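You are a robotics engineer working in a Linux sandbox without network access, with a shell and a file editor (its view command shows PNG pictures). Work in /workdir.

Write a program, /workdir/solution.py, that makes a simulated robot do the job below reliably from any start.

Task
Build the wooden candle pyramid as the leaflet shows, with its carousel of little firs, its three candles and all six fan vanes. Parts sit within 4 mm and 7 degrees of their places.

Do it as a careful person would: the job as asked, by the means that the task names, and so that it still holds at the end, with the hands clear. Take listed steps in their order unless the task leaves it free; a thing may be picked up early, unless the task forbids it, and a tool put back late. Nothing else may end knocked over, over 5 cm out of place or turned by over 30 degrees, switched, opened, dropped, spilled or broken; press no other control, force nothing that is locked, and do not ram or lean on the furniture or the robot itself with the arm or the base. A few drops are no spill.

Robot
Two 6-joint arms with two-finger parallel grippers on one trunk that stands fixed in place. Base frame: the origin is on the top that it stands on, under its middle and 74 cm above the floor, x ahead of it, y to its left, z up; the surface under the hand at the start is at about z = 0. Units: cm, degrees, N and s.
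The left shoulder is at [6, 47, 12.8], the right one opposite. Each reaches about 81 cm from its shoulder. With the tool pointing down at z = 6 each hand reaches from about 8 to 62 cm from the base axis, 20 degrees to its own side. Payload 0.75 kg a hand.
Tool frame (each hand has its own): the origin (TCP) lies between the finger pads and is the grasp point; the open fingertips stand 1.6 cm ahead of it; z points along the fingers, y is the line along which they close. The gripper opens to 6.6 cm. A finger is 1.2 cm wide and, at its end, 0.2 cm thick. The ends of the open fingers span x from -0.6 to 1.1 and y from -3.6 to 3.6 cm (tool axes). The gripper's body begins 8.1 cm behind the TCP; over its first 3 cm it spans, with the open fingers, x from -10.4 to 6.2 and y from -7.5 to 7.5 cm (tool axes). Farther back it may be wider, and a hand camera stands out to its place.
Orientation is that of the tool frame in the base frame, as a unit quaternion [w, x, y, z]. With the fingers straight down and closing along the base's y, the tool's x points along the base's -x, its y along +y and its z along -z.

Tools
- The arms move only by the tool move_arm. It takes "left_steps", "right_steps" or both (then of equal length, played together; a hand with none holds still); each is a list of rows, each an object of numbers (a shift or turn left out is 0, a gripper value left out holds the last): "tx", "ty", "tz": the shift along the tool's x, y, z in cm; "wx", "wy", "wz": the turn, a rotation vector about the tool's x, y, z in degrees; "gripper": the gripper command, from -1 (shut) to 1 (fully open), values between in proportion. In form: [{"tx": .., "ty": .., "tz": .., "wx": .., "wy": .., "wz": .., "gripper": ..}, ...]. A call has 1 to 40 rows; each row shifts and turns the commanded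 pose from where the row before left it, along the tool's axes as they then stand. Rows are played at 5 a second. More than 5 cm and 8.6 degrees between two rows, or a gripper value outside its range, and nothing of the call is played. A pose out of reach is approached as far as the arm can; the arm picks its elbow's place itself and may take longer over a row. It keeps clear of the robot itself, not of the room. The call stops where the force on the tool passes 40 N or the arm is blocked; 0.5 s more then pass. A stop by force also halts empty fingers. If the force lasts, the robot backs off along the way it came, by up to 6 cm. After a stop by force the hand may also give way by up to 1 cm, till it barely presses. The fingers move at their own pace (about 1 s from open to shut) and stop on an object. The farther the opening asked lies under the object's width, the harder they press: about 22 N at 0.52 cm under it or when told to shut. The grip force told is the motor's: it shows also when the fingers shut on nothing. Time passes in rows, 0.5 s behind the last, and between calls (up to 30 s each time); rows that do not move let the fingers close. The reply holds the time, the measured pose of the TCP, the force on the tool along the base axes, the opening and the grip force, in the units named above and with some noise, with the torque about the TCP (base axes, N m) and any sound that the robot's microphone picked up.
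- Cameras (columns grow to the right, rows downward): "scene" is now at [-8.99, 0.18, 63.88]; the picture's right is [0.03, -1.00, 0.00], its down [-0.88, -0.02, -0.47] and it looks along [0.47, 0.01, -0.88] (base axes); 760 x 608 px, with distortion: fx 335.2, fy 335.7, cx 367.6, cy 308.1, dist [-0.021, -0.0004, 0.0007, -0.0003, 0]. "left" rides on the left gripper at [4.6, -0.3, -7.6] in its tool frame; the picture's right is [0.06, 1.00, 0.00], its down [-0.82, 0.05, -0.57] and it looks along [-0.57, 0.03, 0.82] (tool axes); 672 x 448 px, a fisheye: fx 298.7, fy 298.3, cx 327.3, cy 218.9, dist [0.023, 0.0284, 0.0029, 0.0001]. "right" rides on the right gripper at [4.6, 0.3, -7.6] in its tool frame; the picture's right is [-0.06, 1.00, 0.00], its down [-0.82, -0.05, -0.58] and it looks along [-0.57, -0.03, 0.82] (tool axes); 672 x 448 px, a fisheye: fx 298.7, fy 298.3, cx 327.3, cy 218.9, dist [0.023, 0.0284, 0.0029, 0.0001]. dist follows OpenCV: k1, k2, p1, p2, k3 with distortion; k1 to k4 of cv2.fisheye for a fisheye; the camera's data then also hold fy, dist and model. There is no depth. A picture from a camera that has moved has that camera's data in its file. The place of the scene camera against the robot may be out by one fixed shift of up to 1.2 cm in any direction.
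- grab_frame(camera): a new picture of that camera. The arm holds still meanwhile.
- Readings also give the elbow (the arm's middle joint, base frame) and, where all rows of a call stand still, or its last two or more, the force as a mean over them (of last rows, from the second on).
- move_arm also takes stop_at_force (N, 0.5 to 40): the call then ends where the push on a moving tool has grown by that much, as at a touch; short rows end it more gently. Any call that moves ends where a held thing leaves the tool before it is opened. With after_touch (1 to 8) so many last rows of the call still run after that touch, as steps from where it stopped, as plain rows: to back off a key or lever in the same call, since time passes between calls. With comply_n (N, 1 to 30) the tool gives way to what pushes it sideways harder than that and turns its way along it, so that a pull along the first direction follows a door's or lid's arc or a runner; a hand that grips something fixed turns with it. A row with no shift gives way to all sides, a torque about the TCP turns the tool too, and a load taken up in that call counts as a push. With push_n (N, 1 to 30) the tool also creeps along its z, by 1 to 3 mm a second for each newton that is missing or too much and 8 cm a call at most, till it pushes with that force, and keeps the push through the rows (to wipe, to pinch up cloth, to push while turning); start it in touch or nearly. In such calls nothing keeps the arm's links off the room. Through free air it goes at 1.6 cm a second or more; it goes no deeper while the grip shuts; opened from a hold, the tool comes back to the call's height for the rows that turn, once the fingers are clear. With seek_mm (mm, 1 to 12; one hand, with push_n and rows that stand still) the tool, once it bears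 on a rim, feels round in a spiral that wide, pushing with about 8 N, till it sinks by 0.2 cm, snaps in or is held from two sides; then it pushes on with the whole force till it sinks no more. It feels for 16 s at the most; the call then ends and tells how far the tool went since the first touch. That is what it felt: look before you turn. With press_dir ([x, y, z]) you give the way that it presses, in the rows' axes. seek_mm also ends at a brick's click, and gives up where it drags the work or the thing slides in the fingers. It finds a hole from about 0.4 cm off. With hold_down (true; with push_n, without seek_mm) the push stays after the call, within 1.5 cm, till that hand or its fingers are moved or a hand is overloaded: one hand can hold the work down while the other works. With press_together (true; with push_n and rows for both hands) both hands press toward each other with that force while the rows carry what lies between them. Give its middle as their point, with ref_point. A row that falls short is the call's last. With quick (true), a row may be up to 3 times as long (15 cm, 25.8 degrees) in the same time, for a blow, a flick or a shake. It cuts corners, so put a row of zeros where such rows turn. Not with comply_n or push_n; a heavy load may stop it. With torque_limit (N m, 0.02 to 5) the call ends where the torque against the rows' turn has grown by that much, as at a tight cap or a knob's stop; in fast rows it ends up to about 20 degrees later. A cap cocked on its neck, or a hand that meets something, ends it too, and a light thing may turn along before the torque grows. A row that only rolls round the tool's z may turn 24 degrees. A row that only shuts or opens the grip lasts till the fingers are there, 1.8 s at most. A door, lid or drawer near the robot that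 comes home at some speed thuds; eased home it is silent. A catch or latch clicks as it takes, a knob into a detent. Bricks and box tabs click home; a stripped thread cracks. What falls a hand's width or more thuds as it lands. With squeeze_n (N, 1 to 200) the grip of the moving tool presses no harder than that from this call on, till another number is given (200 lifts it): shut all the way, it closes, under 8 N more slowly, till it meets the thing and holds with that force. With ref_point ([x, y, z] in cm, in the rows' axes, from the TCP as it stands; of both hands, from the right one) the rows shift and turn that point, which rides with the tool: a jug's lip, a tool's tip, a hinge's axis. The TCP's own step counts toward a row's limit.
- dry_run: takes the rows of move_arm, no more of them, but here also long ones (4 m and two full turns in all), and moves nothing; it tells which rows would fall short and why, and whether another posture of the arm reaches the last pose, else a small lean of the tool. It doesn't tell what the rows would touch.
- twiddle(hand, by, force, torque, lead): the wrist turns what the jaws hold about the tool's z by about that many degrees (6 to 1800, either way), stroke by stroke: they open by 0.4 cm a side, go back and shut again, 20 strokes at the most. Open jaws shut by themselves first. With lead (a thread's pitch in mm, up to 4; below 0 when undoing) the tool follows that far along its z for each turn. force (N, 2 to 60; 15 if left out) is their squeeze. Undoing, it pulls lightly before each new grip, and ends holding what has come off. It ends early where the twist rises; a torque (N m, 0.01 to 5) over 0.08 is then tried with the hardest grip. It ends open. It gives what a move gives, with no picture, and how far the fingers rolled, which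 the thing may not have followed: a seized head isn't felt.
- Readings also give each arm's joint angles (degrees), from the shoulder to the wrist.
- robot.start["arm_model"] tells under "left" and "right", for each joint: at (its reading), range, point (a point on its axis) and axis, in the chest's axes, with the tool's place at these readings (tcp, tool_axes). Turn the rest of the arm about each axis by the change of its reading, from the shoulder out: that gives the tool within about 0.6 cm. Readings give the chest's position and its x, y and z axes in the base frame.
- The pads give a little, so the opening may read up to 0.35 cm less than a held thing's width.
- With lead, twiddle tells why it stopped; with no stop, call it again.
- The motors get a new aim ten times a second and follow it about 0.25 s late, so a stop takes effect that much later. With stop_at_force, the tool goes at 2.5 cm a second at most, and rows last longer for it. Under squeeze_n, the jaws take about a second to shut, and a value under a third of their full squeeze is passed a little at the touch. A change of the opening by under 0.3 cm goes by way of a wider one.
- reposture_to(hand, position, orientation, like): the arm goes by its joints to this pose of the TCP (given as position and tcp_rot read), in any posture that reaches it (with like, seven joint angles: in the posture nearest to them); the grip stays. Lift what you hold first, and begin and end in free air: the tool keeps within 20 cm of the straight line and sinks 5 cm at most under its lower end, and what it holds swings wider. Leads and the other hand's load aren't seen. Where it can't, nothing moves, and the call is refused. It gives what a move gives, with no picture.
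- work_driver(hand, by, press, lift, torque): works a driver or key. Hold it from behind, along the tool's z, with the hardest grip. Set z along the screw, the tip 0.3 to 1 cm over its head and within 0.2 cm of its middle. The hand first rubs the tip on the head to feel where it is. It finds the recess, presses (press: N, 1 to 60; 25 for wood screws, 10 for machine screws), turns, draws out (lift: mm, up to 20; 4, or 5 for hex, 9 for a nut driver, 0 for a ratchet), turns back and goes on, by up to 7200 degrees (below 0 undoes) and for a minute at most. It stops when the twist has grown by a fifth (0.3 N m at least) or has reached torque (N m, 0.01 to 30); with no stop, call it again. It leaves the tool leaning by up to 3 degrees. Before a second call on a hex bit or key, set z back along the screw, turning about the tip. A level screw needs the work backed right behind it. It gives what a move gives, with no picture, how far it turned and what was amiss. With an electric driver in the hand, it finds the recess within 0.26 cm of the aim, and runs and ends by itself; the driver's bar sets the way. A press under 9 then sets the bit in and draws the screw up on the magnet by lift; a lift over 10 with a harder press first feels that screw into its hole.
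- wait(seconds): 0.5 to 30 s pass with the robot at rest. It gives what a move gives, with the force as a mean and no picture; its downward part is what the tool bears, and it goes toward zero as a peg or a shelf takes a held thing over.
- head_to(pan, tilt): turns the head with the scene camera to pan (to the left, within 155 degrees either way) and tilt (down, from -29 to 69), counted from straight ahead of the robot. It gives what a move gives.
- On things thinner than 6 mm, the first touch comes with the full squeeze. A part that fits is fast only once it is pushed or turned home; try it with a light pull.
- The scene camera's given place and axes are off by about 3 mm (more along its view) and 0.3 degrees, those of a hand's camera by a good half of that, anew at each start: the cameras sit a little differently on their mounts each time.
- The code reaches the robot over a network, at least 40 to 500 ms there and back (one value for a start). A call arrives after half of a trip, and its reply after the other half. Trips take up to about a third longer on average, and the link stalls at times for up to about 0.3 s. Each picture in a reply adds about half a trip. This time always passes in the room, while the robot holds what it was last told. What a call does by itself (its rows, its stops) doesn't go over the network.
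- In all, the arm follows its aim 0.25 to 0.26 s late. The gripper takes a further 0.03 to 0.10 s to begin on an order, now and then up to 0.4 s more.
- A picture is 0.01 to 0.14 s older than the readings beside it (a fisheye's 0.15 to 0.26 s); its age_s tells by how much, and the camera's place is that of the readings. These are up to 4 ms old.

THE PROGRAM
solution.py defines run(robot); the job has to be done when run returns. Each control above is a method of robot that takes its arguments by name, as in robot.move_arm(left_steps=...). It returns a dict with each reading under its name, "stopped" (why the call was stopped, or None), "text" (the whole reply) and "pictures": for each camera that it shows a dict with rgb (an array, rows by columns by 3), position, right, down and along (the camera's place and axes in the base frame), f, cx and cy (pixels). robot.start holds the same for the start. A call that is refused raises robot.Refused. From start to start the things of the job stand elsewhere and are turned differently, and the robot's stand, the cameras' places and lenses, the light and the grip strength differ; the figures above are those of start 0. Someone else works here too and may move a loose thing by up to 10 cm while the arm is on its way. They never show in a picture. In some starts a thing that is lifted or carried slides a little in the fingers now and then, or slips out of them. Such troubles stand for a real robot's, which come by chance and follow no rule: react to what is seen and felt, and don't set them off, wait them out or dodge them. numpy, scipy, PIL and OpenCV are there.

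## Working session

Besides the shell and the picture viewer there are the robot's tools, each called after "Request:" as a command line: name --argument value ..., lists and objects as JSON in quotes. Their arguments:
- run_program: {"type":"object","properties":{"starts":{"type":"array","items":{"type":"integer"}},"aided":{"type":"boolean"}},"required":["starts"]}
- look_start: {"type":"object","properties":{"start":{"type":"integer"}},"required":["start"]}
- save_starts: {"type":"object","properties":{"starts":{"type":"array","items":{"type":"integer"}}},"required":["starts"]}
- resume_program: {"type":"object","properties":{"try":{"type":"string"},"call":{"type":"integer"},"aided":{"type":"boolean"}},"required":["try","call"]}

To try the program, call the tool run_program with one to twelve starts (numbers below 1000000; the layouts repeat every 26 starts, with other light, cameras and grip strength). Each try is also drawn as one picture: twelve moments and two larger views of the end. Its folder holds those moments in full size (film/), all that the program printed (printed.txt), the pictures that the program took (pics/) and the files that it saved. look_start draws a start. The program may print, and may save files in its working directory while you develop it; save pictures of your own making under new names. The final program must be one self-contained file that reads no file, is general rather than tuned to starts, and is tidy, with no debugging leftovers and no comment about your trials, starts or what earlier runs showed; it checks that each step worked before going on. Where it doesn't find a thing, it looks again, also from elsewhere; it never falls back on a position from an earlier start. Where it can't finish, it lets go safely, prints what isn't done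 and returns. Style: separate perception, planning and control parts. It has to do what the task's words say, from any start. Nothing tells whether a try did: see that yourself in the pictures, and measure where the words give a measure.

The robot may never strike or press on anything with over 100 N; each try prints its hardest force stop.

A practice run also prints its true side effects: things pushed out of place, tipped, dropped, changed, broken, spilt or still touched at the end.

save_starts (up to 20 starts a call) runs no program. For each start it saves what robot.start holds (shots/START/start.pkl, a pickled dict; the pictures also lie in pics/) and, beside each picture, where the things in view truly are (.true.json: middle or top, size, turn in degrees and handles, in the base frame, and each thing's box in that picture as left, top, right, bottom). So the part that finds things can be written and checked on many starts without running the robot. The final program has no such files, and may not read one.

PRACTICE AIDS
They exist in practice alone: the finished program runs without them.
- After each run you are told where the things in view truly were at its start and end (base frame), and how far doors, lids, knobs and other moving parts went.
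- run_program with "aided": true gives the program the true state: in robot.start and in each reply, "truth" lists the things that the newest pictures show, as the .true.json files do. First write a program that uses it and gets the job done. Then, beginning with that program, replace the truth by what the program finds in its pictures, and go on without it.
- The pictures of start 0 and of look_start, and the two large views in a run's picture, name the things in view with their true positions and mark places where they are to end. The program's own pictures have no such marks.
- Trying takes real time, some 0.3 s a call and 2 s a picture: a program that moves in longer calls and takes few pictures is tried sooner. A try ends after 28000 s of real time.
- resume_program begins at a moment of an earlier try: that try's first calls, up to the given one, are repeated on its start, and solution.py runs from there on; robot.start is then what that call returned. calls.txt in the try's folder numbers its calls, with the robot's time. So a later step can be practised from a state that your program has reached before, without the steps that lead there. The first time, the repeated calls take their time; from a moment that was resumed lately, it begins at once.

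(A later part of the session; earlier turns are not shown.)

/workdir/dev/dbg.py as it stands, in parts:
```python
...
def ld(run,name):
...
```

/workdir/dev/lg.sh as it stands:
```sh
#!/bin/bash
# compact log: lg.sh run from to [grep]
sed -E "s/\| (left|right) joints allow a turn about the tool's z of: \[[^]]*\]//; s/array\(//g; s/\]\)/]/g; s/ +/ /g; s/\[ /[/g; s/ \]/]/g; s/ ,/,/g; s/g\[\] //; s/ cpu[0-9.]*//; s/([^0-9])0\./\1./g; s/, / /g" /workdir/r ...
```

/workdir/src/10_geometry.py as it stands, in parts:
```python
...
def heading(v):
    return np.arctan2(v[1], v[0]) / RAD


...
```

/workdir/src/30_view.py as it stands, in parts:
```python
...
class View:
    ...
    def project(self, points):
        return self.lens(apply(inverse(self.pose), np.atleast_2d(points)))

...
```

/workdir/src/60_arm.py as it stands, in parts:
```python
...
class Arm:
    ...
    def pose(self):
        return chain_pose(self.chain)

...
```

Request:
run_program --starts '[260,261,264,265,266,270]' --aided true

```text
start 260: the program ran to its end; ended at 1266 s after 563 calls; force stops 0; side effects: none; picture: runs/015_start260/film.png
truly, at the start (base frame, cm): pyramid base middle [33.8, 5.5, 1.8], turned -90.0 degrees; spindle middle [40.2, -8.5, 9.4], turned -92.0 degrees; carousel disc middle [21.5, -26.5, 1.4], turned 58.0 degrees; three-armed yoke middle [54.8, -25.0, 1.4], turned 1.0 degrees; fan hub middle [35.4, -16.6, 2.4], turned -5.0 degrees; little fir middle [18.6, 20.8, 2.7], turned -80.0 degrees; pillar middle [24.1, -7.9, 7.4], turned -92.0 degrees; pyramid candle middle [40.5, 21.5, 3.9], turned -90.0 degrees; little fir middle [47.9, 17.3, 2.7], turned 69.0 degrees; pillar middle [29.4, -8.1, 7.4], turned -92.0 degrees; pyramid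 candle middle [45.8, 21.5, 3.9], turned -90.0 degrees; little fir middle [47.6, 0.9, 2.7], turned -24.0 degrees; pillar middle [34.7, -8.2, 7.4], turned -92.0 degrees; pyramid candle middle [51.1, 21.5, 3.9], turned -90.0 degrees; fan vane middle [22.5, 41.3, 0.7], turned -32.0 degrees; fan vane middle [13.6, -8.6, 0.7], turned -103.0 degrees
truly, at the end (base frame, cm): pyramid base middle [33.8, 5.5, 1.8], turned -90.0 degrees; spindle middle [47.7, -15.5, 1.7], turned -142.0 degrees; carousel disc middle [21.5, -26.5, 1.4], turned 58.0 degrees; three-armed yoke middle [54.9, -25.0, 1.4], turned 1.0 degrees; fan hub middle [35.4, -16.6, 2.4], turned -5.0 degrees; little fir middle [18.6, 20.8, 2.7], turned -80.0 degrees; pillar middle [27.4, -18.1, 0.8], turned -54.0 degrees; pyramid candle middle [40.7, 21.8, 5.3], turned -80.0 degrees; little fir middle [47.9, 17.3, 2.7], turned 69.0 degrees; pillar middle [40.4, 5.5, 6.8], turned -91.0 degrees; pyramid candle middle [45.2, 24.6, 2.0], turned 114.0 degrees; little fir middle [47.6, 0.9, 2.7], turned -24.0 degrees; pillar middle [28.1, 3.6, 2.8], turned 93.0 degrees; pyramid candle middle [38.0, 12.7, 5.3], turned -109.0 degrees; fan vane middle [22.5, 41.3, 0.7], turned -32.0 degrees; fan vane middle [13.6, -8.6, 0.7], turned -103.0 degrees
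Setback: test drop
Setback: no spindle is found that can be taken
Setback: no spindle is found that can be taken
Setback: no spindle is found that can be taken
Setback: no spindle is found that can be taken
Setback: test drop
Setback: test drop
Setback: no pillar is found that can be taken
Setback: no pillar is found that can be taken
Setback: no pillar is found that can be taken
Setback: no pillar is found that can be taken
Setback: test drop
Setback: the candle is not seen where it should be
Setback: test drop
Setback: the candle cannot be taken as it lies
Setback: the candle cannot be taken as it lies
Setback: the candle cannot be taken as it lies
Setback: the candle cannot be taken as it lies
Not fitted: 1 x spindle, 1 x disc, 3 x fir, 2 x pillar, 1 x yoke, 2 x candle, 1 x hub, 6 x vane
calls 563 t 1266.0

start 261: the program ran to its end; ended at 1316 s after 576 calls; force stops 0; side effects: none; picture: runs/015_start261/film.png
truly, at the start (base frame, cm): pyramid base middle [32.5, 5.4, 1.8], turned -89.0 degrees; spindle middle [42.7, -12.7, 9.4], turned -90.0 degrees; carousel disc middle [16.7, -19.3, 1.4], turned 103.0 degrees; three-armed yoke middle [45.1, -25.4, 1.4], turned -106.0 degrees; fan hub middle [48.6, -2.6, 2.4], turned 3.0 degrees; little fir middle [50.7, 7.4, 2.7], turned 23.0 degrees; pillar middle [26.6, -12.5, 7.4], turned -90.0 degrees; pyramid candle middle [39.5, 19.6, 3.9], turned -94.0 degrees; little fir middle [17.0, 36.5, 2.7], turned 127.0 degrees; pillar middle [31.9, -12.5, 7.4], turned -90.0 degrees; pyramid candle middle [44.8, 19.2, 3.9], turned -94.0 degrees; little fir middle [18.1, 0.2, 2.7], turned -130.0 degrees; pillar middle [37.2, -12.5, 7.4], turned -90.0 degrees; pyramid candle middle [50.1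, 18.8, 3.9], turned -94.0 degrees; fan vane middle [16.3, 26.4, 0.7], turned -94.0 degrees; fan vane middle [11.4, 9.5, 0.7], turned -93.0 degrees
truly, at the end (base frame, cm): pyramid base middle [32.5, 5.4, 1.8], turned -89.0 degrees; spindle middle [51.3, -16.2, 1.7], turned -126.0 degrees; carousel disc middle [16.7, -19.3, 1.4], turned 103.0 degrees; three-armed yoke middle [45.1, -25.4, 1.4], turned -106.0 degrees; fan hub middle [48.6, -2.6, 2.4], turned 3.0 degrees; little fir middle [50.7, 7.4, 2.7], turned 23.0 degrees; pillar middle [23.9, -19.1, 1.8], turned 119.0 degrees; pyramid candle middle [24.2, 5.1, 5.3], turned -139.0 degrees; little fir middle [17.0, 36.5, 2.7], turned 127.0 degrees; pillar middle [39.2, 5.6, 6.8], turned -70.0 degrees; pyramid candle middle [43.7, 19.9, 5.3], turned -102.0 degrees; little fir middle [18.1, 0.2, 2.7], turned -130.0 degrees; pillar middle [29.3, -0.4, 6.8], turned -55.0 degrees; pyramid candle middle [47.8, 20.8, 2.7], turned 72.0 degrees; fan vane middle [16.3, 26.4, 0.7], turned -94.0 degrees; fan vane middle [11.4, 9.5, 0.7], turned -93.0 degrees
Setback: test drop
Setback: no spindle is found that can be taken
Setback: no spindle is found that can be taken
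Setback: no spindle is found that can be taken
Setback: no spindle is found that can be taken
Setback: test drop
Setback: test drop
Setback: the pillar is not where it was
Setback: no pillar is found that can be taken
Setback: no pillar is found that can be taken
Setback: no pillar is found that can be taken
Setback: no pillar is found that can be taken
Setback: no pillar is found that can be taken
Setback: test drop
Setback: the candle is not seen where it should be
Setback: test drop
Setback: no candle is found that can be taken
Setback: no candle is found that can be taken
Setback: no candle is found that can be taken
Setback: no candle is found that can be taken
Not fitted: 1 x spindle, 1 x disc, 3 x fir, 1 x pillar, 1 x yoke, 2 x candle, 1 x hub, 6 x vane
calls 576 t 1316.1

start 264: the program ran to its end; ended at 1542 s after 673 calls; force stops 0; side effects: none; picture: runs/015_start264/film.png
truly, at the start (base frame, cm): pyramid base middle [29.2, 7.1, 1.8], turned 92.0 degrees; spindle middle [39.9, -9.3, 9.4], turned -85.0 degrees; carousel disc middle [22.1, -25.0, 1.4], turned 139.0 degrees; three-armed yoke middle [44.5, -23.9, 1.4], turned 82.0 degrees; fan hub middle [47.7, -10.3, 2.4], turned -172.0 degrees; little fir middle [15.0, -3.2, 2.7], turned 85.0 degrees; pillar middle [23.8, -10.6, 7.4], turned -85.0 degrees; pyramid candle middle [39.0, 21.9, 3.9], turned -87.0 degrees; little fir middle [15.3, 20.6, 2.7], turned -13.0 degrees; pillar middle [29.1, -10.1, 7.4], turned -85.0 degrees; pyramid candle middle [44.3, 22.2, 3.9], turned -87.0 degrees; little fir middle [50.3, 12.7, 2.7], turned -110.0 degrees; pillar middle [34.4, -9.7, 7.4], turned -85.0 degrees; pyramid candle middle [49.6, 22.5, 3.9], turned -87.0 degrees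; fan vane middle [24.5, 35.4, 2.6], turned 90.0 degrees; fan vane middle [4.6, 28.0, 0.7], turned -118.0 degrees
truly, at the end (base frame, cm): pyramid base middle [29.3, 6.9, 1.8], turned 92.0 degrees; spindle middle [46.5, -15.8, 0.4], turned 76.0 degrees; carousel disc middle [22.1, -25.0, 1.4], turned 139.0 degrees; three-armed yoke middle [44.5, -23.9, 1.4], turned 82.0 degrees; fan hub middle [47.8, -10.6, 2.4], turned -172.0 degrees; little fir middle [15.0, -3.2, 2.7], turned 85.0 degrees; pillar middle [23.8, -18.1, 2.5], turned 165.0 degrees; pyramid candle middle [37.6, 7.1, 5.3], turned -108.0 degrees; little fir middle [15.3, 20.6, 2.7], turned -13.0 degrees; pillar middle [22.7, 6.8, 6.8], turned -51.0 degrees; pyramid candle middle [25.0, 14.0, 5.3], turned -105.0 degrees; little fir middle [50.3, 12.7, 2.7], turned -110.0 degrees; pillar middle [40.5, -9.5, 3.4], turned -85.0 degrees; pyramid candle middle [49.7, 19.3, 1.9], turned 120.0 degrees; fan vane middle [24.5, 35.4, 2.6], turned 90.0 degrees; fan vane middle [4.6, 28.0, 0.7], turned -118.0 degrees
Setback: test drop
Setback: no spindle is found that can be taken
Setback: no spindle is found that can be taken
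Setback: no spindle is found that can be taken
Setback: no spindle is found that can be taken
Setback: test drop
Setback: test drop
Setback: no pillar is found that can be taken
Setback: no pillar is found that can be taken
Setback: no pillar is found that can be taken
Setback: no pillar is found that can be taken
Setback: test drop
Setback: the candle is not seen where it should be
Setback: test drop
Setback: the candle is not where it was
Setback: no candle is found that can be taken
Setback: the candle is not where it was
Setback: no candle is found that can be taken
Setback: no candle is found that can be taken
Setback: no candle is found that can be taken
Setback: no candle is found that can be taken
Setback: no candle is found that can be taken
Not fitted: 1 x spindle, 1 x disc, 3 x fir, 2 x pillar, 1 x yoke, 1 x candle, 1 x hub, 6 x vane
calls 673 t 1542.2

start 265: the program ran to its end; ended at 1553 s after 751 calls; force stops 0; side effects: none; picture: runs/015_start265/film.png
truly, at the start (base frame, cm): pyramid base middle [40.7, 5.7, 1.8], turned 178.0 degrees; spindle middle [31.6, -12.5, 9.4], turned -100.0 degrees; carousel disc middle [25.6, -23.4, 1.4], turned 179.0 degrees; three-armed yoke middle [44.4, -24.1, 1.4], turned -94.0 degrees; fan hub middle [47.2, -10.3, 2.4], turned -92.0 degrees; little fir middle [14.8, 1.0, 2.7], turned 108.0 degrees; pillar middle [15.8, -9.7, 7.4], turned -100.0 degrees; pyramid candle middle [40.4, 21.5, 3.9], turned -90.0 degrees; little fir middle [20.0, 18.0, 2.7], turned 174.0 degrees; pillar middle [21.0, -10.6, 7.4], turned -100.0 degrees; pyramid candle middle [45.7, 21.5, 3.9], turned -90.0 degrees; little fir middle [50.9, 44.9, 2.7], turned 50.0 degrees; pillar middle [26.2, -11.4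, 7.4], turned -100.0 degrees; pyramid candle middle [51.0, 21.5, 3.9], turned -90.0 degrees; fan vane middle [20.4, 42.4, 0.7], turned 149.0 degrees; fan vane middle [66.3, 38.2, 0.7], turned 66.0 degrees
truly, at the end (base frame, cm): pyramid base middle [40.7, 5.7, 1.8], turned 178.0 degrees; spindle middle [22.1, -12.1, 3.0], turned -95.0 degrees; carousel disc middle [25.6, -23.4, 1.4], turned 179.0 degrees; three-armed yoke middle [44.4, -24.1, 1.4], turned -94.0 degrees; fan hub middle [47.2, -10.3, 2.4], turned -92.0 degrees; little fir middle [7.2, 1.9, 2.3], turned 91.0 degrees; pillar middle [14.6, -16.0, 2.5], turned 12.0 degrees; pyramid candle middle [33.5, 1.8, 5.3], turned -122.0 degrees; little fir middle [20.0, 18.0, 2.7], turned 174.0 degrees; pillar middle [46.6, 8.8, 6.8], turned -83.0 degrees; pyramid candle middle [41.0, 14.0, 5.3], turned -102.0 degrees; little fir middle [50.9, 44.9, 2.7], turned 50.0 degrees; pillar middle [40.6, -0.9, 6.8], turned 3.0 degrees; pyramid candle middle [53.2, 22.3, 3.2], turned -81.0 degrees; fan vane middle [20.4, 42.4, 0.7], turned 149.0 degrees; fan vane middle [66.3, 38.2, 0.7], turned 66.0 degrees
Setback: test drop
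Setback: no spindle is found that can be taken
Setback: no spindle is found that can be taken
Setback: no spindle is found that can be taken
Setback: no spindle is found that can be taken
Setback: test drop
Setback: test drop
Setback: the pillar cannot be taken as it lies
Setback: the pillar cannot be taken as it lies
Setback: no pillar is found that can be taken
Setback: no pillar is found that can be taken
Setback: no pillar is found that can be taken
Setback: the pillar cannot be taken as it lies
Setback: test drop
Setback: the candle is not seen where it should be
Setback: test drop
Setback: no candle is found that can be taken
Setback: no candle is found that can be taken
Setback: no candle is found that can be taken
Setback: no candle is found that can be taken
lution.py", line 2550, in run
    builder.build()
    ~~~~~~~~~~~~~^^
  File "solution.py", line 2566, in _b
    _only[0] = k; _build(s)
                  ~~~~~~^^^
  File "solution.py", line 2521, in build
    self.advance(setbacks)
    ~~~~~~~~~~~~^^^^^^^^^^
  File "solution.py", line 2615, in g
    t0 = _tm.process_time(); r = f(*a, **k); _S['cpu'] = _tm.process_time() - t0
                                 ~^^^^^^^^^
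  File "solution.py", line 2583, in _advance
    if _S['t'] > 1500: raise RuntimeError('time cap')
                       ^^^^^^^^^^^^^^^^^^^^^^^^^^^^^^
RuntimeError: time cap

calls 751 t 1552.8

start 266: the program ran to its end; ended at 999 s after 397 calls; force stops 0; side effects: py stand tipped; picture: runs/015_start266/film.png
truly, at the start (base frame, cm): pyramid base middle [19.4, 5.3, 1.8], turned 96.0 degrees; spindle middle [35.2, -10.9, 9.4], turned -94.0 degrees; carousel disc middle [25.4, -25.3, 1.4], turned -146.0 degrees; three-armed yoke middle [49.8, -25.8, 1.4], turned 169.0 degrees; fan hub middle [43.0, -9.7, 2.4], turned -93.0 degrees; little fir middle [12.2, 28.6, 2.7], turned 140.0 degrees; pillar middle [19.2, -9.5, 7.4], turned -94.0 degrees; pyramid candle middle [34.4, 20.1, 3.9], turned -91.0 degrees; little fir middle [20.8, 44.7, 2.7], turned 39.0 degrees; pillar middle [24.5, -10.0, 7.4], turned -94.0 degrees; pyramid candle middle [39.7, 20.1, 3.9], turned -91.0 degrees; little fir middle [13.0, 22.2, 2.7], turned 61.0 degrees; pillar middle [29.8, -10.4, 7.4], turned -94.0 degrees; pyramid candle middle [45.0, 20.0, 3.9], turned -91.0 degrees; fan vane middle [1.0, 25.1, 0.7], turned -98.0 degrees; fan vane middle [24.0, 33.7, 2.6], turned 91.0 degrees
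truly, at the end (base frame, cm): pyramid base middle [19.4, 5.3, 1.8], turned 96.0 degrees; spindle middle [36.4, 0.7, 2.1], turned 172.0 degrees; carousel disc middle [25.4, -25.3, 1.4], turned -146.0 degrees; three-armed yoke middle [49.8, -25.8, 1.4], turned 169.0 degrees; fan hub middle [42.2, -4.6, 2.4], turned -94.0 degrees; little fir middle [12.2, 28.6, 2.7], turned 140.0 degrees; pillar middle [12.6, -5.9, 0.8], turned -82.0 degrees; pyramid candle middle [16.1, -2.4, 5.3], turned -145.0 degrees; pillar middle [22.0, 11.3, 6.8], turned -56.0 degrees; pyramid candle middle [39.7, 22.8, 2.7], turned -174.0 degrees; little fir middle [13.0, 22.2, 2.7], turned 61.0 degrees; pillar middle [33.6, 1.5, 1.5], turned -135.0 degrees; pyramid candle middle [44.0, 19.6, 5.3], turned -91.0 degrees; fan vane middle [1.0, 25.1, 0.7], turned -98.0 degrees; fan vane middle [24.0, 33.7, 2.6], turned 91.0 degrees; fan vane middle [29.3, 33.8, 2.6], turned 91.0 degrees
Setback: test drop
Setback: the spindle is not where it was
Setback: the spindle is not where it was
Setback: the spindle is not where it was
Setback: no spindle is found that can be taken
Setback: test drop
Setback: test drop
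Setback: the pillar is not where it was
Setback: no pillar is found that can be taken
Setback: the pillar is not where it was
Setback: no pillar is found that can be taken
Setback: test drop
Setback: the candle is not seen where it should be
Setback: test drop
Setback: the candle is not where it was
Setback: no candle is found that can be taken
Setback: the candle is not where it was
Setback: the candle is not where it was
Not fitted: 1 x spindle, 1 x disc, 3 x fir, 2 x pillar, 1 x yoke, 2 x candle, 1 x hub, 6 x vane
calls 397 t 999.3

start 270: the program ran to its end; ended at 992 s after 446 calls; force stops 0; side effects: none; picture: runs/015_start270/film.png
truly, at the start (base frame, cm): pyramid base middle [29.4, 6.0, 1.8], turned -93.0 degrees; spindle middle [42.4, -10.8, 9.4], turned -88.0 degrees; carousel disc middle [26.5, -27.4, 1.4], turned -15.0 degrees; three-armed yoke middle [46.0, -25.6, 1.4], turned -81.0 degrees; fan hub middle [45.6, -1.5, 2.4], turned -103.0 degrees; little fir middle [14.8, 6.5, 2.7], turned 135.0 degrees; pillar middle [26.3, -11.3, 7.4], turned -88.0 degrees; pyramid candle middle [40.7, 23.0, 3.9], turned -86.0 degrees; little fir middle [19.3, -8.0, 2.7], turned 82.0 degrees; pillar middle [31.6, -11.1, 7.4], turned -88.0 degrees; pyramid candle middle [45.9, 23.4, 3.9], turned -86.0 degrees; little fir middle [49.8, 16.3, 2.7], turned -159.0 degrees; pillar middle [36.9, -10.9, 7.4], turned -88.0 degrees; pyramid candle middle [51.2, 23.7, 3.9], turned -86.0 degrees; fan vane middle [15.9, 32.3, 0.7], turned -42.0 degrees; fan vane middle [30.2, 35.7, 2.6], turned 90.0 degrees
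truly, at the end (base frame, cm): pyramid base middle [29.4, 6.0, 1.8], turned -93.0 degrees; spindle middle [29.4, 5.9, 9.2], turned -153.0 degrees; carousel disc middle [26.5, -27.4, 1.4], turned -15.0 degrees; three-armed yoke middle [46.0, -25.6, 1.4], turned -81.0 degrees; fan hub middle [45.6, -1.5, 2.4], turned -103.0 degrees; little fir middle [14.8, 6.5, 2.7], turned 135.0 degrees; pillar middle [26.0, -5.8, 3.2], turned 169.0 degrees; pyramid candle middle [33.9, 12.9, 5.3], turned -163.0 degrees; little fir middle [19.3, -8.0, 2.7], turned 82.0 degrees; pillar middle [26.4, 11.8, 6.8], turned -74.0 degrees; pyramid candle middle [44.3, 10.3, 0.7], turned -86.0 degrees; little fir middle [49.8, 16.3, 2.7], turned -159.0 degrees; pillar middle [37.1, -18.0, 1.9], turned 144.0 degrees; pyramid candle middle [50.8, 24.7, 5.3], turned -86.0 degrees; fan vane middle [15.9, 32.3, 0.7], turned -42.0 degrees; fan vane middle [30.2, 35.7, 2.6], turned 90.0 degrees
Setback: test drop
Setback: test drop
Setback: the pillar is not seen where it should be
Setback: test drop
Setback: no pillar is found that can be taken
Setback: no pillar is found that can be taken
Setback: no pillar is found that can be taken
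Setback: no pillar is found that can be taken
Setback: test drop
Setback: the candle is not seen where it should be
Setback: test drop
Setback: no candle is found that can be taken
Setback: no candle is found that can be taken
Setback: the candle is not where it was
Setback: no candle is found that can be taken
Not fitted: 1 x disc, 3 x fir, 2 x pillar, 1 x yoke, 2 x candle, 1 x hub, 6 x vane
calls 446 t 992.4
```

```bash
cd /workdir/dev; n=$(grep "not seen where" ../runs/015_start260/log.txt | head -1 | sed 's/^\[\([0-9]*\).*/\1/'); ./lg.sh 015_start260 $((n-14)) $((n-4)) 'mv|SETB' | cut -c1-100; cat > e.py <<'E'
from dbg import *
ims=[]
for run in sorted(glob.glob('/workdir/runs/015_*')):
    for f in sorted(glob.glob(run+'/dbg/*review*'))[::-1]:
        E,v=ld(run.split('/')[-1],os.path.basename(f))
        if not v.fisheye and abs(heading(v.pose[:3,2])-12)<5: break
    c=v.project(np.array([36,3,0]))[0].astype(int)
    ims.append(cv2.resize(v.rgb[c[1]-105:c[1]+135,c[0]-165:c[0]+165],None,fx=1.55,fy=1.55,interpolation=cv2.INTER_CUBIC))
cv2.imwrite('/tmp/a.png',np.vstack([np.hstack(ims[:3]),np.hstack(ims[3:])])[...,::-1])
E
python3 e.py
```

```text
[373 836s] mv r n9 g[1.0] F[.7 .2 2.9] w6.59 gf.0 at [16.77 -11.75 22.84]
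[375 841s] mv r n12 F[1.3 2.7 1.8] w6.59 gf.0 at [24.7 -36.01 27.95]
[376 845s] mv l n14 g[.33] F[-3.5 4.3 .2] w4.40 gf.0 at [44.63 22.1 8.68]
[378 847s] mv l n2 g[-.24] F[-4.0 4.3 .4] w2.51 gf.0 at [45.14 21.67 7.95]
[379 848s] mv l n4 F[-.3 -.3 2.4] w2.51 gf.0 at [46.18 21.54 5.18]
[380 850s] mv l n1 g[-1.0] F[-.3 -.2 4.2] w1.27 gf23.7 at [46.19 21.58 5.13]
[381 851s] mv l n5 F[.3 -.4 -3.0] w1.27 gf24.5 at [46.07 21.63 7.98]
[383 852s] mv l n2 F[-.8 .1 -3.6] w1.27 gf24.3 at [46.25 21.56 9.6]
```

View /tmp/a.png

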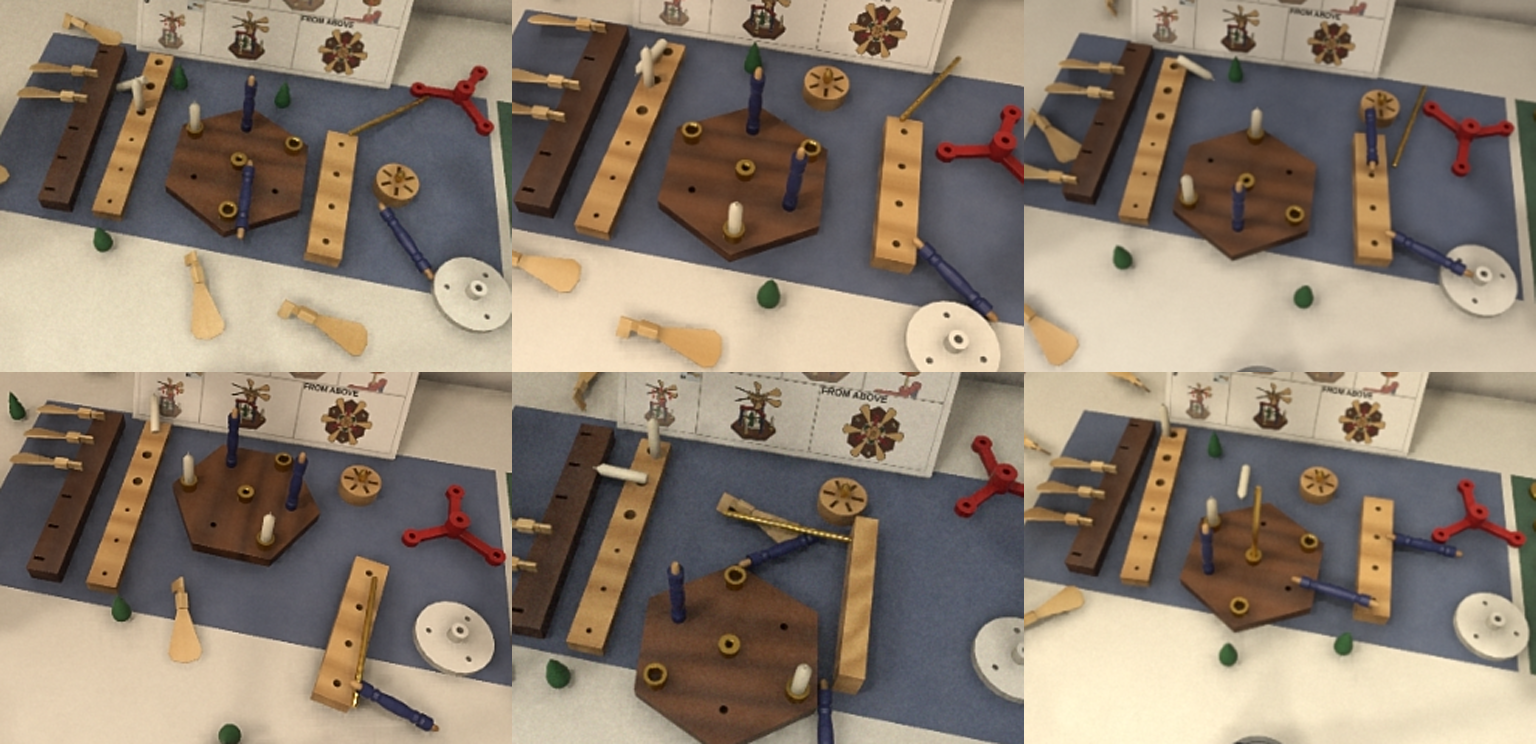

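```bash
cd /workdir; wc -l src/*; cat dev/build.sh; cat src/35_search.py
```

```text
    12 src/00_head.py
   125 src/10_geometry.py
    76 src/12_kinematics.py
    46 src/15_paint.py
   152 src/20_shape.py
   236 src/25_parts.py
   240 src/30_view.py
   263 src/35_search.py
   306 src/40_world.py
   522 src/50_plan.py
   158 src/60_arm.py
   253 src/70_steps.py
   143 src/80_job.py
  2532 total
#!/bin/bash
# usage: build.sh final | dev [checkpoint] [extra.py]
cd /workdir
python3 - "$@" <<'P'
import sys,glob
a=sys.argv[1:]+['']*3
s='\n\n\n'.join(open(f).read().strip('\n') for f in sorted(glob.glob('src/*.py')))+'\n'
if a[0]!='final':
    s+='\nRESUME = %r\n'%(a[1] and '/workdir/'+a[1])+(open(a[2]).read() if a[2] else '')+open('dev/tail.py').read()
compile(s,'s','exec'); open('solution.py','w').write(s); print(len(s.split('\n')),'lines')
P
# ======================================================================================
# Perception 4: the things on the table, and finding them in a picture
# ======================================================================================

ZONE = np.array([(-6, -37), (73, 55)])      # the part of the table that is searched
ON_TABLE = (0.5, 0.5, 0.03, 0.6, 0.6, 10)   # sigmas of a pose, along and about the room's axes
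PROPPED = (0.5, 0.5, 0.4, 12, 12, 12)
FLAT = (0.3, 0.3, 0.01, 0.02, 0.02, 2)
PADS = pose((0.33, 0, 1))                   # where the fingers hold, in the tool's axes
IN_HAND = (0.25, 0.03, 0.25, 1, 6, 1)       # sigmas of a held part, along and about those axes


class Thing:
    """A thing and what is believed of its pose, relative to what bears or holds it."""

    halo = 0.05
    meant_for = None        # the socket that it was picked up for

    def __init__(self, kind, where, spread=ON_TABLE, host=None, socket=None):
        self.kind = kind
        self.put(where, spread, host, socket)

    def put(self, where, spread, host=None, socket=None, about=None):
        """Believe it to be at this pose, to within sigmas in given axes, its socket's or the room's."""
        self.host, self.socket, self.spread = host, socket, spread
        if about is None:
            about = where @ pose(min(socket.travel, 2) / 2 * Z) if socket else pose(where[:3, 3])
        self.link = Link(inverse(host.pose) @ where if host else where,
                         covariance(spread, about, where))

    @property
    def shape(self):
        return self.kind.shape

    @property
    def chain(self):
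        return (self.host.chain if self.host else []) + [self.link]

    @property
    def pose(self):
        return chain_pose(self.chain)

    @property
    def middle(self):
        return apply(self.pose, self.shape.middle)

    @property
    def cloud(self):
        return apply(self.pose, self.kind.cloud)

    @property
    def sample(self):
        """Some sixty points of the cloud."""
        return self.cloud[::len(self.kind.cloud) // 60 + 1]


def in_zone(points):
    return ((points[:, :2] > ZONE[0]) & (points[:, :2] < ZONE[1])).all(1)


def seated(host, socket):
    """A new part that sits home in a socket."""
    return Thing(socket.kind, host.pose @ socket.pose @ socket.droop, socket.spread, host, socket)


def patches(view, shape, place):
    """The outlines of a shape's solids and holes in a view: (height, paint, polygon)."""
    facing = (view.pose[:3, 3] - apply(place, shape.middle)) @ place[:3, 2] > 0
    groups = list(zip(shape.corners, shape.paints)) + [(rim, HOLE) for rim in shape.holes if facing]
    points = apply(place, np.vstack([corners for corners, _ in groups]))
    pixels = np.clip(view.project(points), -2000, 3000).astype(np.float32)
    ahead = apply(inverse(view.pose), points)[:, 2] > 0.5
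    ends = np.cumsum([len(corners) for corners, _ in groups])
    spans = [slice(end - len(corners), end) for (corners, _), end in zip(groups, ends)]
    return [(points[span, 2].max() + 0.05 * (paint == HOLE), paint, cv2.convexHull(pixels[span])[:, 0])
            for (_, paint), span in zip(groups, spans) if ahead[span].all()]


def painted(all_patches, size, origin=(0, 0)):
    """An image of the patches' paints, with 255 where there is none."""
    image = np.full((size[1], size[0]), 255, np.uint8)
    for _, paint, polygon in sorted(all_patches, key=lambda patch: patch[0]):
        cv2.fillConvexPoly(image, np.round((polygon - origin) * 16).astype(np.int32), paint, 8, 4)
    return image


def grown(mask, pixels):
    disc = cv2.getStructuringElement(cv2.MORPH_ELLIPSE, (2 * pixels + 1,) * 2)
    return cv2.dilate(mask.astype(np.uint8), disc) > 0


def clash(a, b):
    """Whether two things would have to share their space."""
    return (b.shape.distances(apply(inverse(b.pose), a.cloud[::5])) < -0.1).mean() > 0.12 or (
        a.kind is b.kind and np.linalg.norm(a.middle - b.middle) < 1.5)


class Search:
    """Finds things in a view, by the colours that its known things do not account for."""

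    def __init__(self, view):
        self.view = view
        self.matches, self.drawn, self.scores = {}, {}, {}

    def match(self, paint):
        """From 0 to 1 for each pixel: how much it looks like this material."""
        if paint not in self.matches:
            if paint == HOLE:
                grey = self.view.smooth.mean(2)
                around = cv2.morphologyEx(grey, cv2.MORPH_CLOSE,
                                          np.ones((25, 25) if self.view.fisheye else (7, 7)))
                match = np.clip(6 * (around - grey) / (around + 20) - 0.3, 0, 1)
            else:
                match = paint_match(self.view.smooth / self.view.white, paint)
            if paint == BEECH:
                match *= np.interp((self.view.smooth / self.view.white).mean(2), (0.42, 0.55), (0.48, 1))
            self.matches[paint] = match.astype(np.float32)
        return self.matches[paint]

    def evidence(self, kind):
        """For each of a kind's materials, an image from -1 (not it) to 1 (it, unaccounted for)."""
        view = self.view
        for thing, (shape, chain) in view.things.items():
            if thing not in self.drawn:
                self.drawn[thing] = patches(view, shape, chain_pose(chain))
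        known = painted([patch for thing in view.things for patch in self.drawn[thing]
                         if patch[1] != FELT], view.size)
        accounted = (known == CLUTTER) | (known == BLACK) | (self.match(BLACK) - self.match(FELT) > 0.3)
        for paint in {NAVY, GREEN} - {kind.paint}:
            accounted |= grown(self.match(paint) - self.match(FELT) > 0.4, 1)
        for paint in set(np.unique(known)) - {255, CLUTTER, BLACK}:
            accounted |= grown(known == paint, 2 + 2 * view.fisheye) & (self.match(paint) > 0.3)
        return {paint: np.where(accounted, np.float32(-0.1), 2 * self.match(paint) - 1)
                for paint in kind.shape.paints} | {HOLE: (2 * self.match(HOLE) - 1) * (known == 255)}

    def seeds(self, kind, maps):
        """The patches of the picture that may be such a thing: (middle, half size)."""
        mask = (maps[kind.paint] > 0).astype(np.uint8)
        if kind is DISC:
            mask = grown((maps[HOLE] > 0) & (cv2.blur(mask * 1.0, (25, 25)) > 0.75), 5)
        else:
            mask = cv2.morphologyEx(mask, cv2.MORPH_OPEN, np.ones((2, 2)))
        _, _, stats, middles = cv2.connectedComponentsWithStats(mask.astype(np.uint8))
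        spots = self.view.on_level(middles, 1)
        areas = stats[:, 4] * (np.linalg.norm(spots - self.view.pose[:3, 3], axis=1)
                               / self.view.focal[0]) ** 2
        full = np.prod(np.sort(np.ptp(kind.cloud, axis=0))[1:])
        wanted = in_zone(spots) & (areas > 0.05 * full * (kind is not DISC)) & (areas < 12 * full)
        wanted[0] = False
        return [(middles[i], stats[i, 2:4] / 2) for i in np.argsort(-areas) if wanted[i]][:30]

    def slide(self, kind, where, maps, reach):
        """Shift a pose over the table, by up to reach px, to where the colours suit it best."""
        own = patches(self.view, kind.shape, where)
        corners = np.vstack([polygon for _, _, polygon in own])
        rim = int(np.clip(0.05 * np.ptp(corners, axis=0).max(), 2, 8))
        origin = np.floor(corners.min(0)).astype(int) - rim - 1
        size = np.ceil(corners.max(0)).astype(int) + rim + 2 - origin
        if size.max() > 700:
            return -1.0, where
        sketch = painted(own, size, origin)
        body = sketch != 255
        ring = grown(body, rim + 1) & ~grown(body, 1)
        reach = np.broadcast_to(reach, 2).astype(int)
        crop = np.float32([[1, 0, reach[0] - origin[0]], [0, 1, reach[1] - origin[1]]])
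        scores = 0
        for paint in set(np.unique(sketch)) - {255}:
            weights = (sketch == paint) / body.sum()
            if paint == HOLE:
                weights *= (0.5 if kind is DISC else 0.15) / weights.sum()
            if paint == kind.paint:
                weights = 0.7 * weights - 0.3 * ring / ring.sum()
            region = cv2.warpAffine(maps[paint], crop, (size + 2 * reach).tolist(),
                                    flags=cv2.INTER_NEAREST)
            scores = scores + cv2.matchTemplate(region, weights.astype(np.float32), cv2.TM_CCORR)
        _, score, _, best = cv2.minMaxLoc(scores)
        middle = apply(where, kind.shape.middle)
        target = self.view.on_level(self.view.project(middle) + best - reach, middle[2])[0]
        return score, shifted(where, target - middle)

    def guesses(self, kind, maps, seed, rests):
        """The best few poses for a thing at a seed, as (score, pose, its sigmas)."""
        middle, half = seed
        best = []
        for rest, spread in rests:
            tried = []
            span = kind.symmetry if rest[2, 2] > 0.999 else 360
            for yaw in np.arange(0, max(span, 1), 10 if kind in LEAFLET else 6):
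                where = turn(yaw * Z) @ rest
                centre = apply(where, kind.shape.middle)
                where = shifted(where, self.view.on_level(middle, centre[2])[0] - centre)
                tried.append(self.slide(kind, where, maps, np.minimum(half, 60) + 3))
            best += [(*self.slide(kind, where, maps, 4), spread)
                     for _, where in sorted(tried, key=lambda guess: -guess[0])[:2]]
        return [guess for guess in best if guess[0] > max(0.1, max(g[0] for g in best) - 0.2)]

    def judge(self, thing, maps):
        """Fit a supposed thing to the edges, and score how well edges and colours suit it."""
        self.view.add(thing)
        fit([(self.view, thing)], [thing.link], (5, 3, 2))
        edges = Outline(self.view, thing).support()
        del self.view.things[thing]
        colours = self.slide(thing.kind, thing.pose, maps, 0)[0]
        unusual = not thing.socket and angle_between(thing.pose[2, :3], thing.kind.rests[0][2, :3]) > 20
        self.scores[thing] = (min(edges + colours, 0.3 + 3 * colours, 0.2 + 3 * edges)
                              - 0.12 * unusual - 0.12 * (thing.spread is PROPPED))
        return self.scores[thing]

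    def accept(self, thing, least):
        """Add a supposed thing to the view if it has room and the picture bears it out."""
        others = [t for t in self.view.things if isinstance(t, Thing) and t is not thing.host]
        if (self.judge(thing, self.evidence(thing.kind)) > least
                and not any(clash(thing, other) for other in others)):
            self.view.add(thing)
        return thing in self.view.things

    def find(self, kind, count=1):
        """Up to count new things of a kind that lie about on the table."""
        rests = [(rest, ON_TABLE if kind in LEAFLET else FLAT) for rest in kind.rests]
        if kind is FIR:
            rests += [(lying(0.75, 63), PROPPED)]
        maps = self.evidence(kind)
        hopefuls = [Thing(kind, where, spread) for seed in self.seeds(kind, maps) * (count > 0)
                    for _, where, spread in self.guesses(kind, maps, seed, rests)]
        found, least = [], 0.35 if kind in RACKS else 0.7
        for thing in sorted(hopefuls, key=lambda thing: -self.judge(thing, maps)):
            if len(found) < count and self.scores[thing] > least and self.accept(thing, least):
                found.append(thing)
        return found + (self.find(kind, count - len(found)) if 0 < len(found) < count else [])

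    def find_racked(self, kind):
        """A rack with the parts that stand in it, the rack turned the way that suits best."""
        groups = [[]]
        for rack in self.find(kind):
            del self.view.things[rack]
            for yaw in (0, 180):
                group = [Thing(kind, rack.pose @ turn(yaw * Z), FLAT)]
                self.accept(group[0], -9)
                group += [part for part in (seated(group[0], socket) for socket in kind.sockets)
                          if self.accept(part, 0.7 if part.kind in (FIR, VANE) else -0.5)]
                groups.append(group)
                for thing in group:
                    self.view.things.pop(thing, None)
        best = max(groups, key=lambda group: sum(max(self.scores[t] - 0.4, 0) for t in group))
        for thing in best:
            self.view.add(thing)
        return best

    def find_mat(self):
        """The mat and what stands round it."""
        grid = np.stack(np.meshgrid(*map(np.arange, *ZONE), [0], indexing='ij'), -1)[:, :, 0]
        pixels = self.view.project(grid.reshape(-1, 3)).reshape(*grid.shape[:2], 2)
        colours = self.view.colours(pixels) / self.view.white
        cover = cv2.blur(paint_match(colours, FELT) - paint_match(colours, WHITE), (73, 35),
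                         borderType=cv2.BORDER_CONSTANT)
        if cover.max() < 0.2:
            return []
        mat = Thing(MAT, pose(grid.reshape(-1, 3)[cover.argmax()]), (1, 1, *FLAT[2:]))
        self.view.add(mat)
        fit([(self.view, mat)], [mat.link], (8, 5, 3))
        surroundings = Thing(SURROUNDINGS, mat.pose, FLAT, mat)
        self.view.add(surroundings)
        return [mat, surroundings]
```

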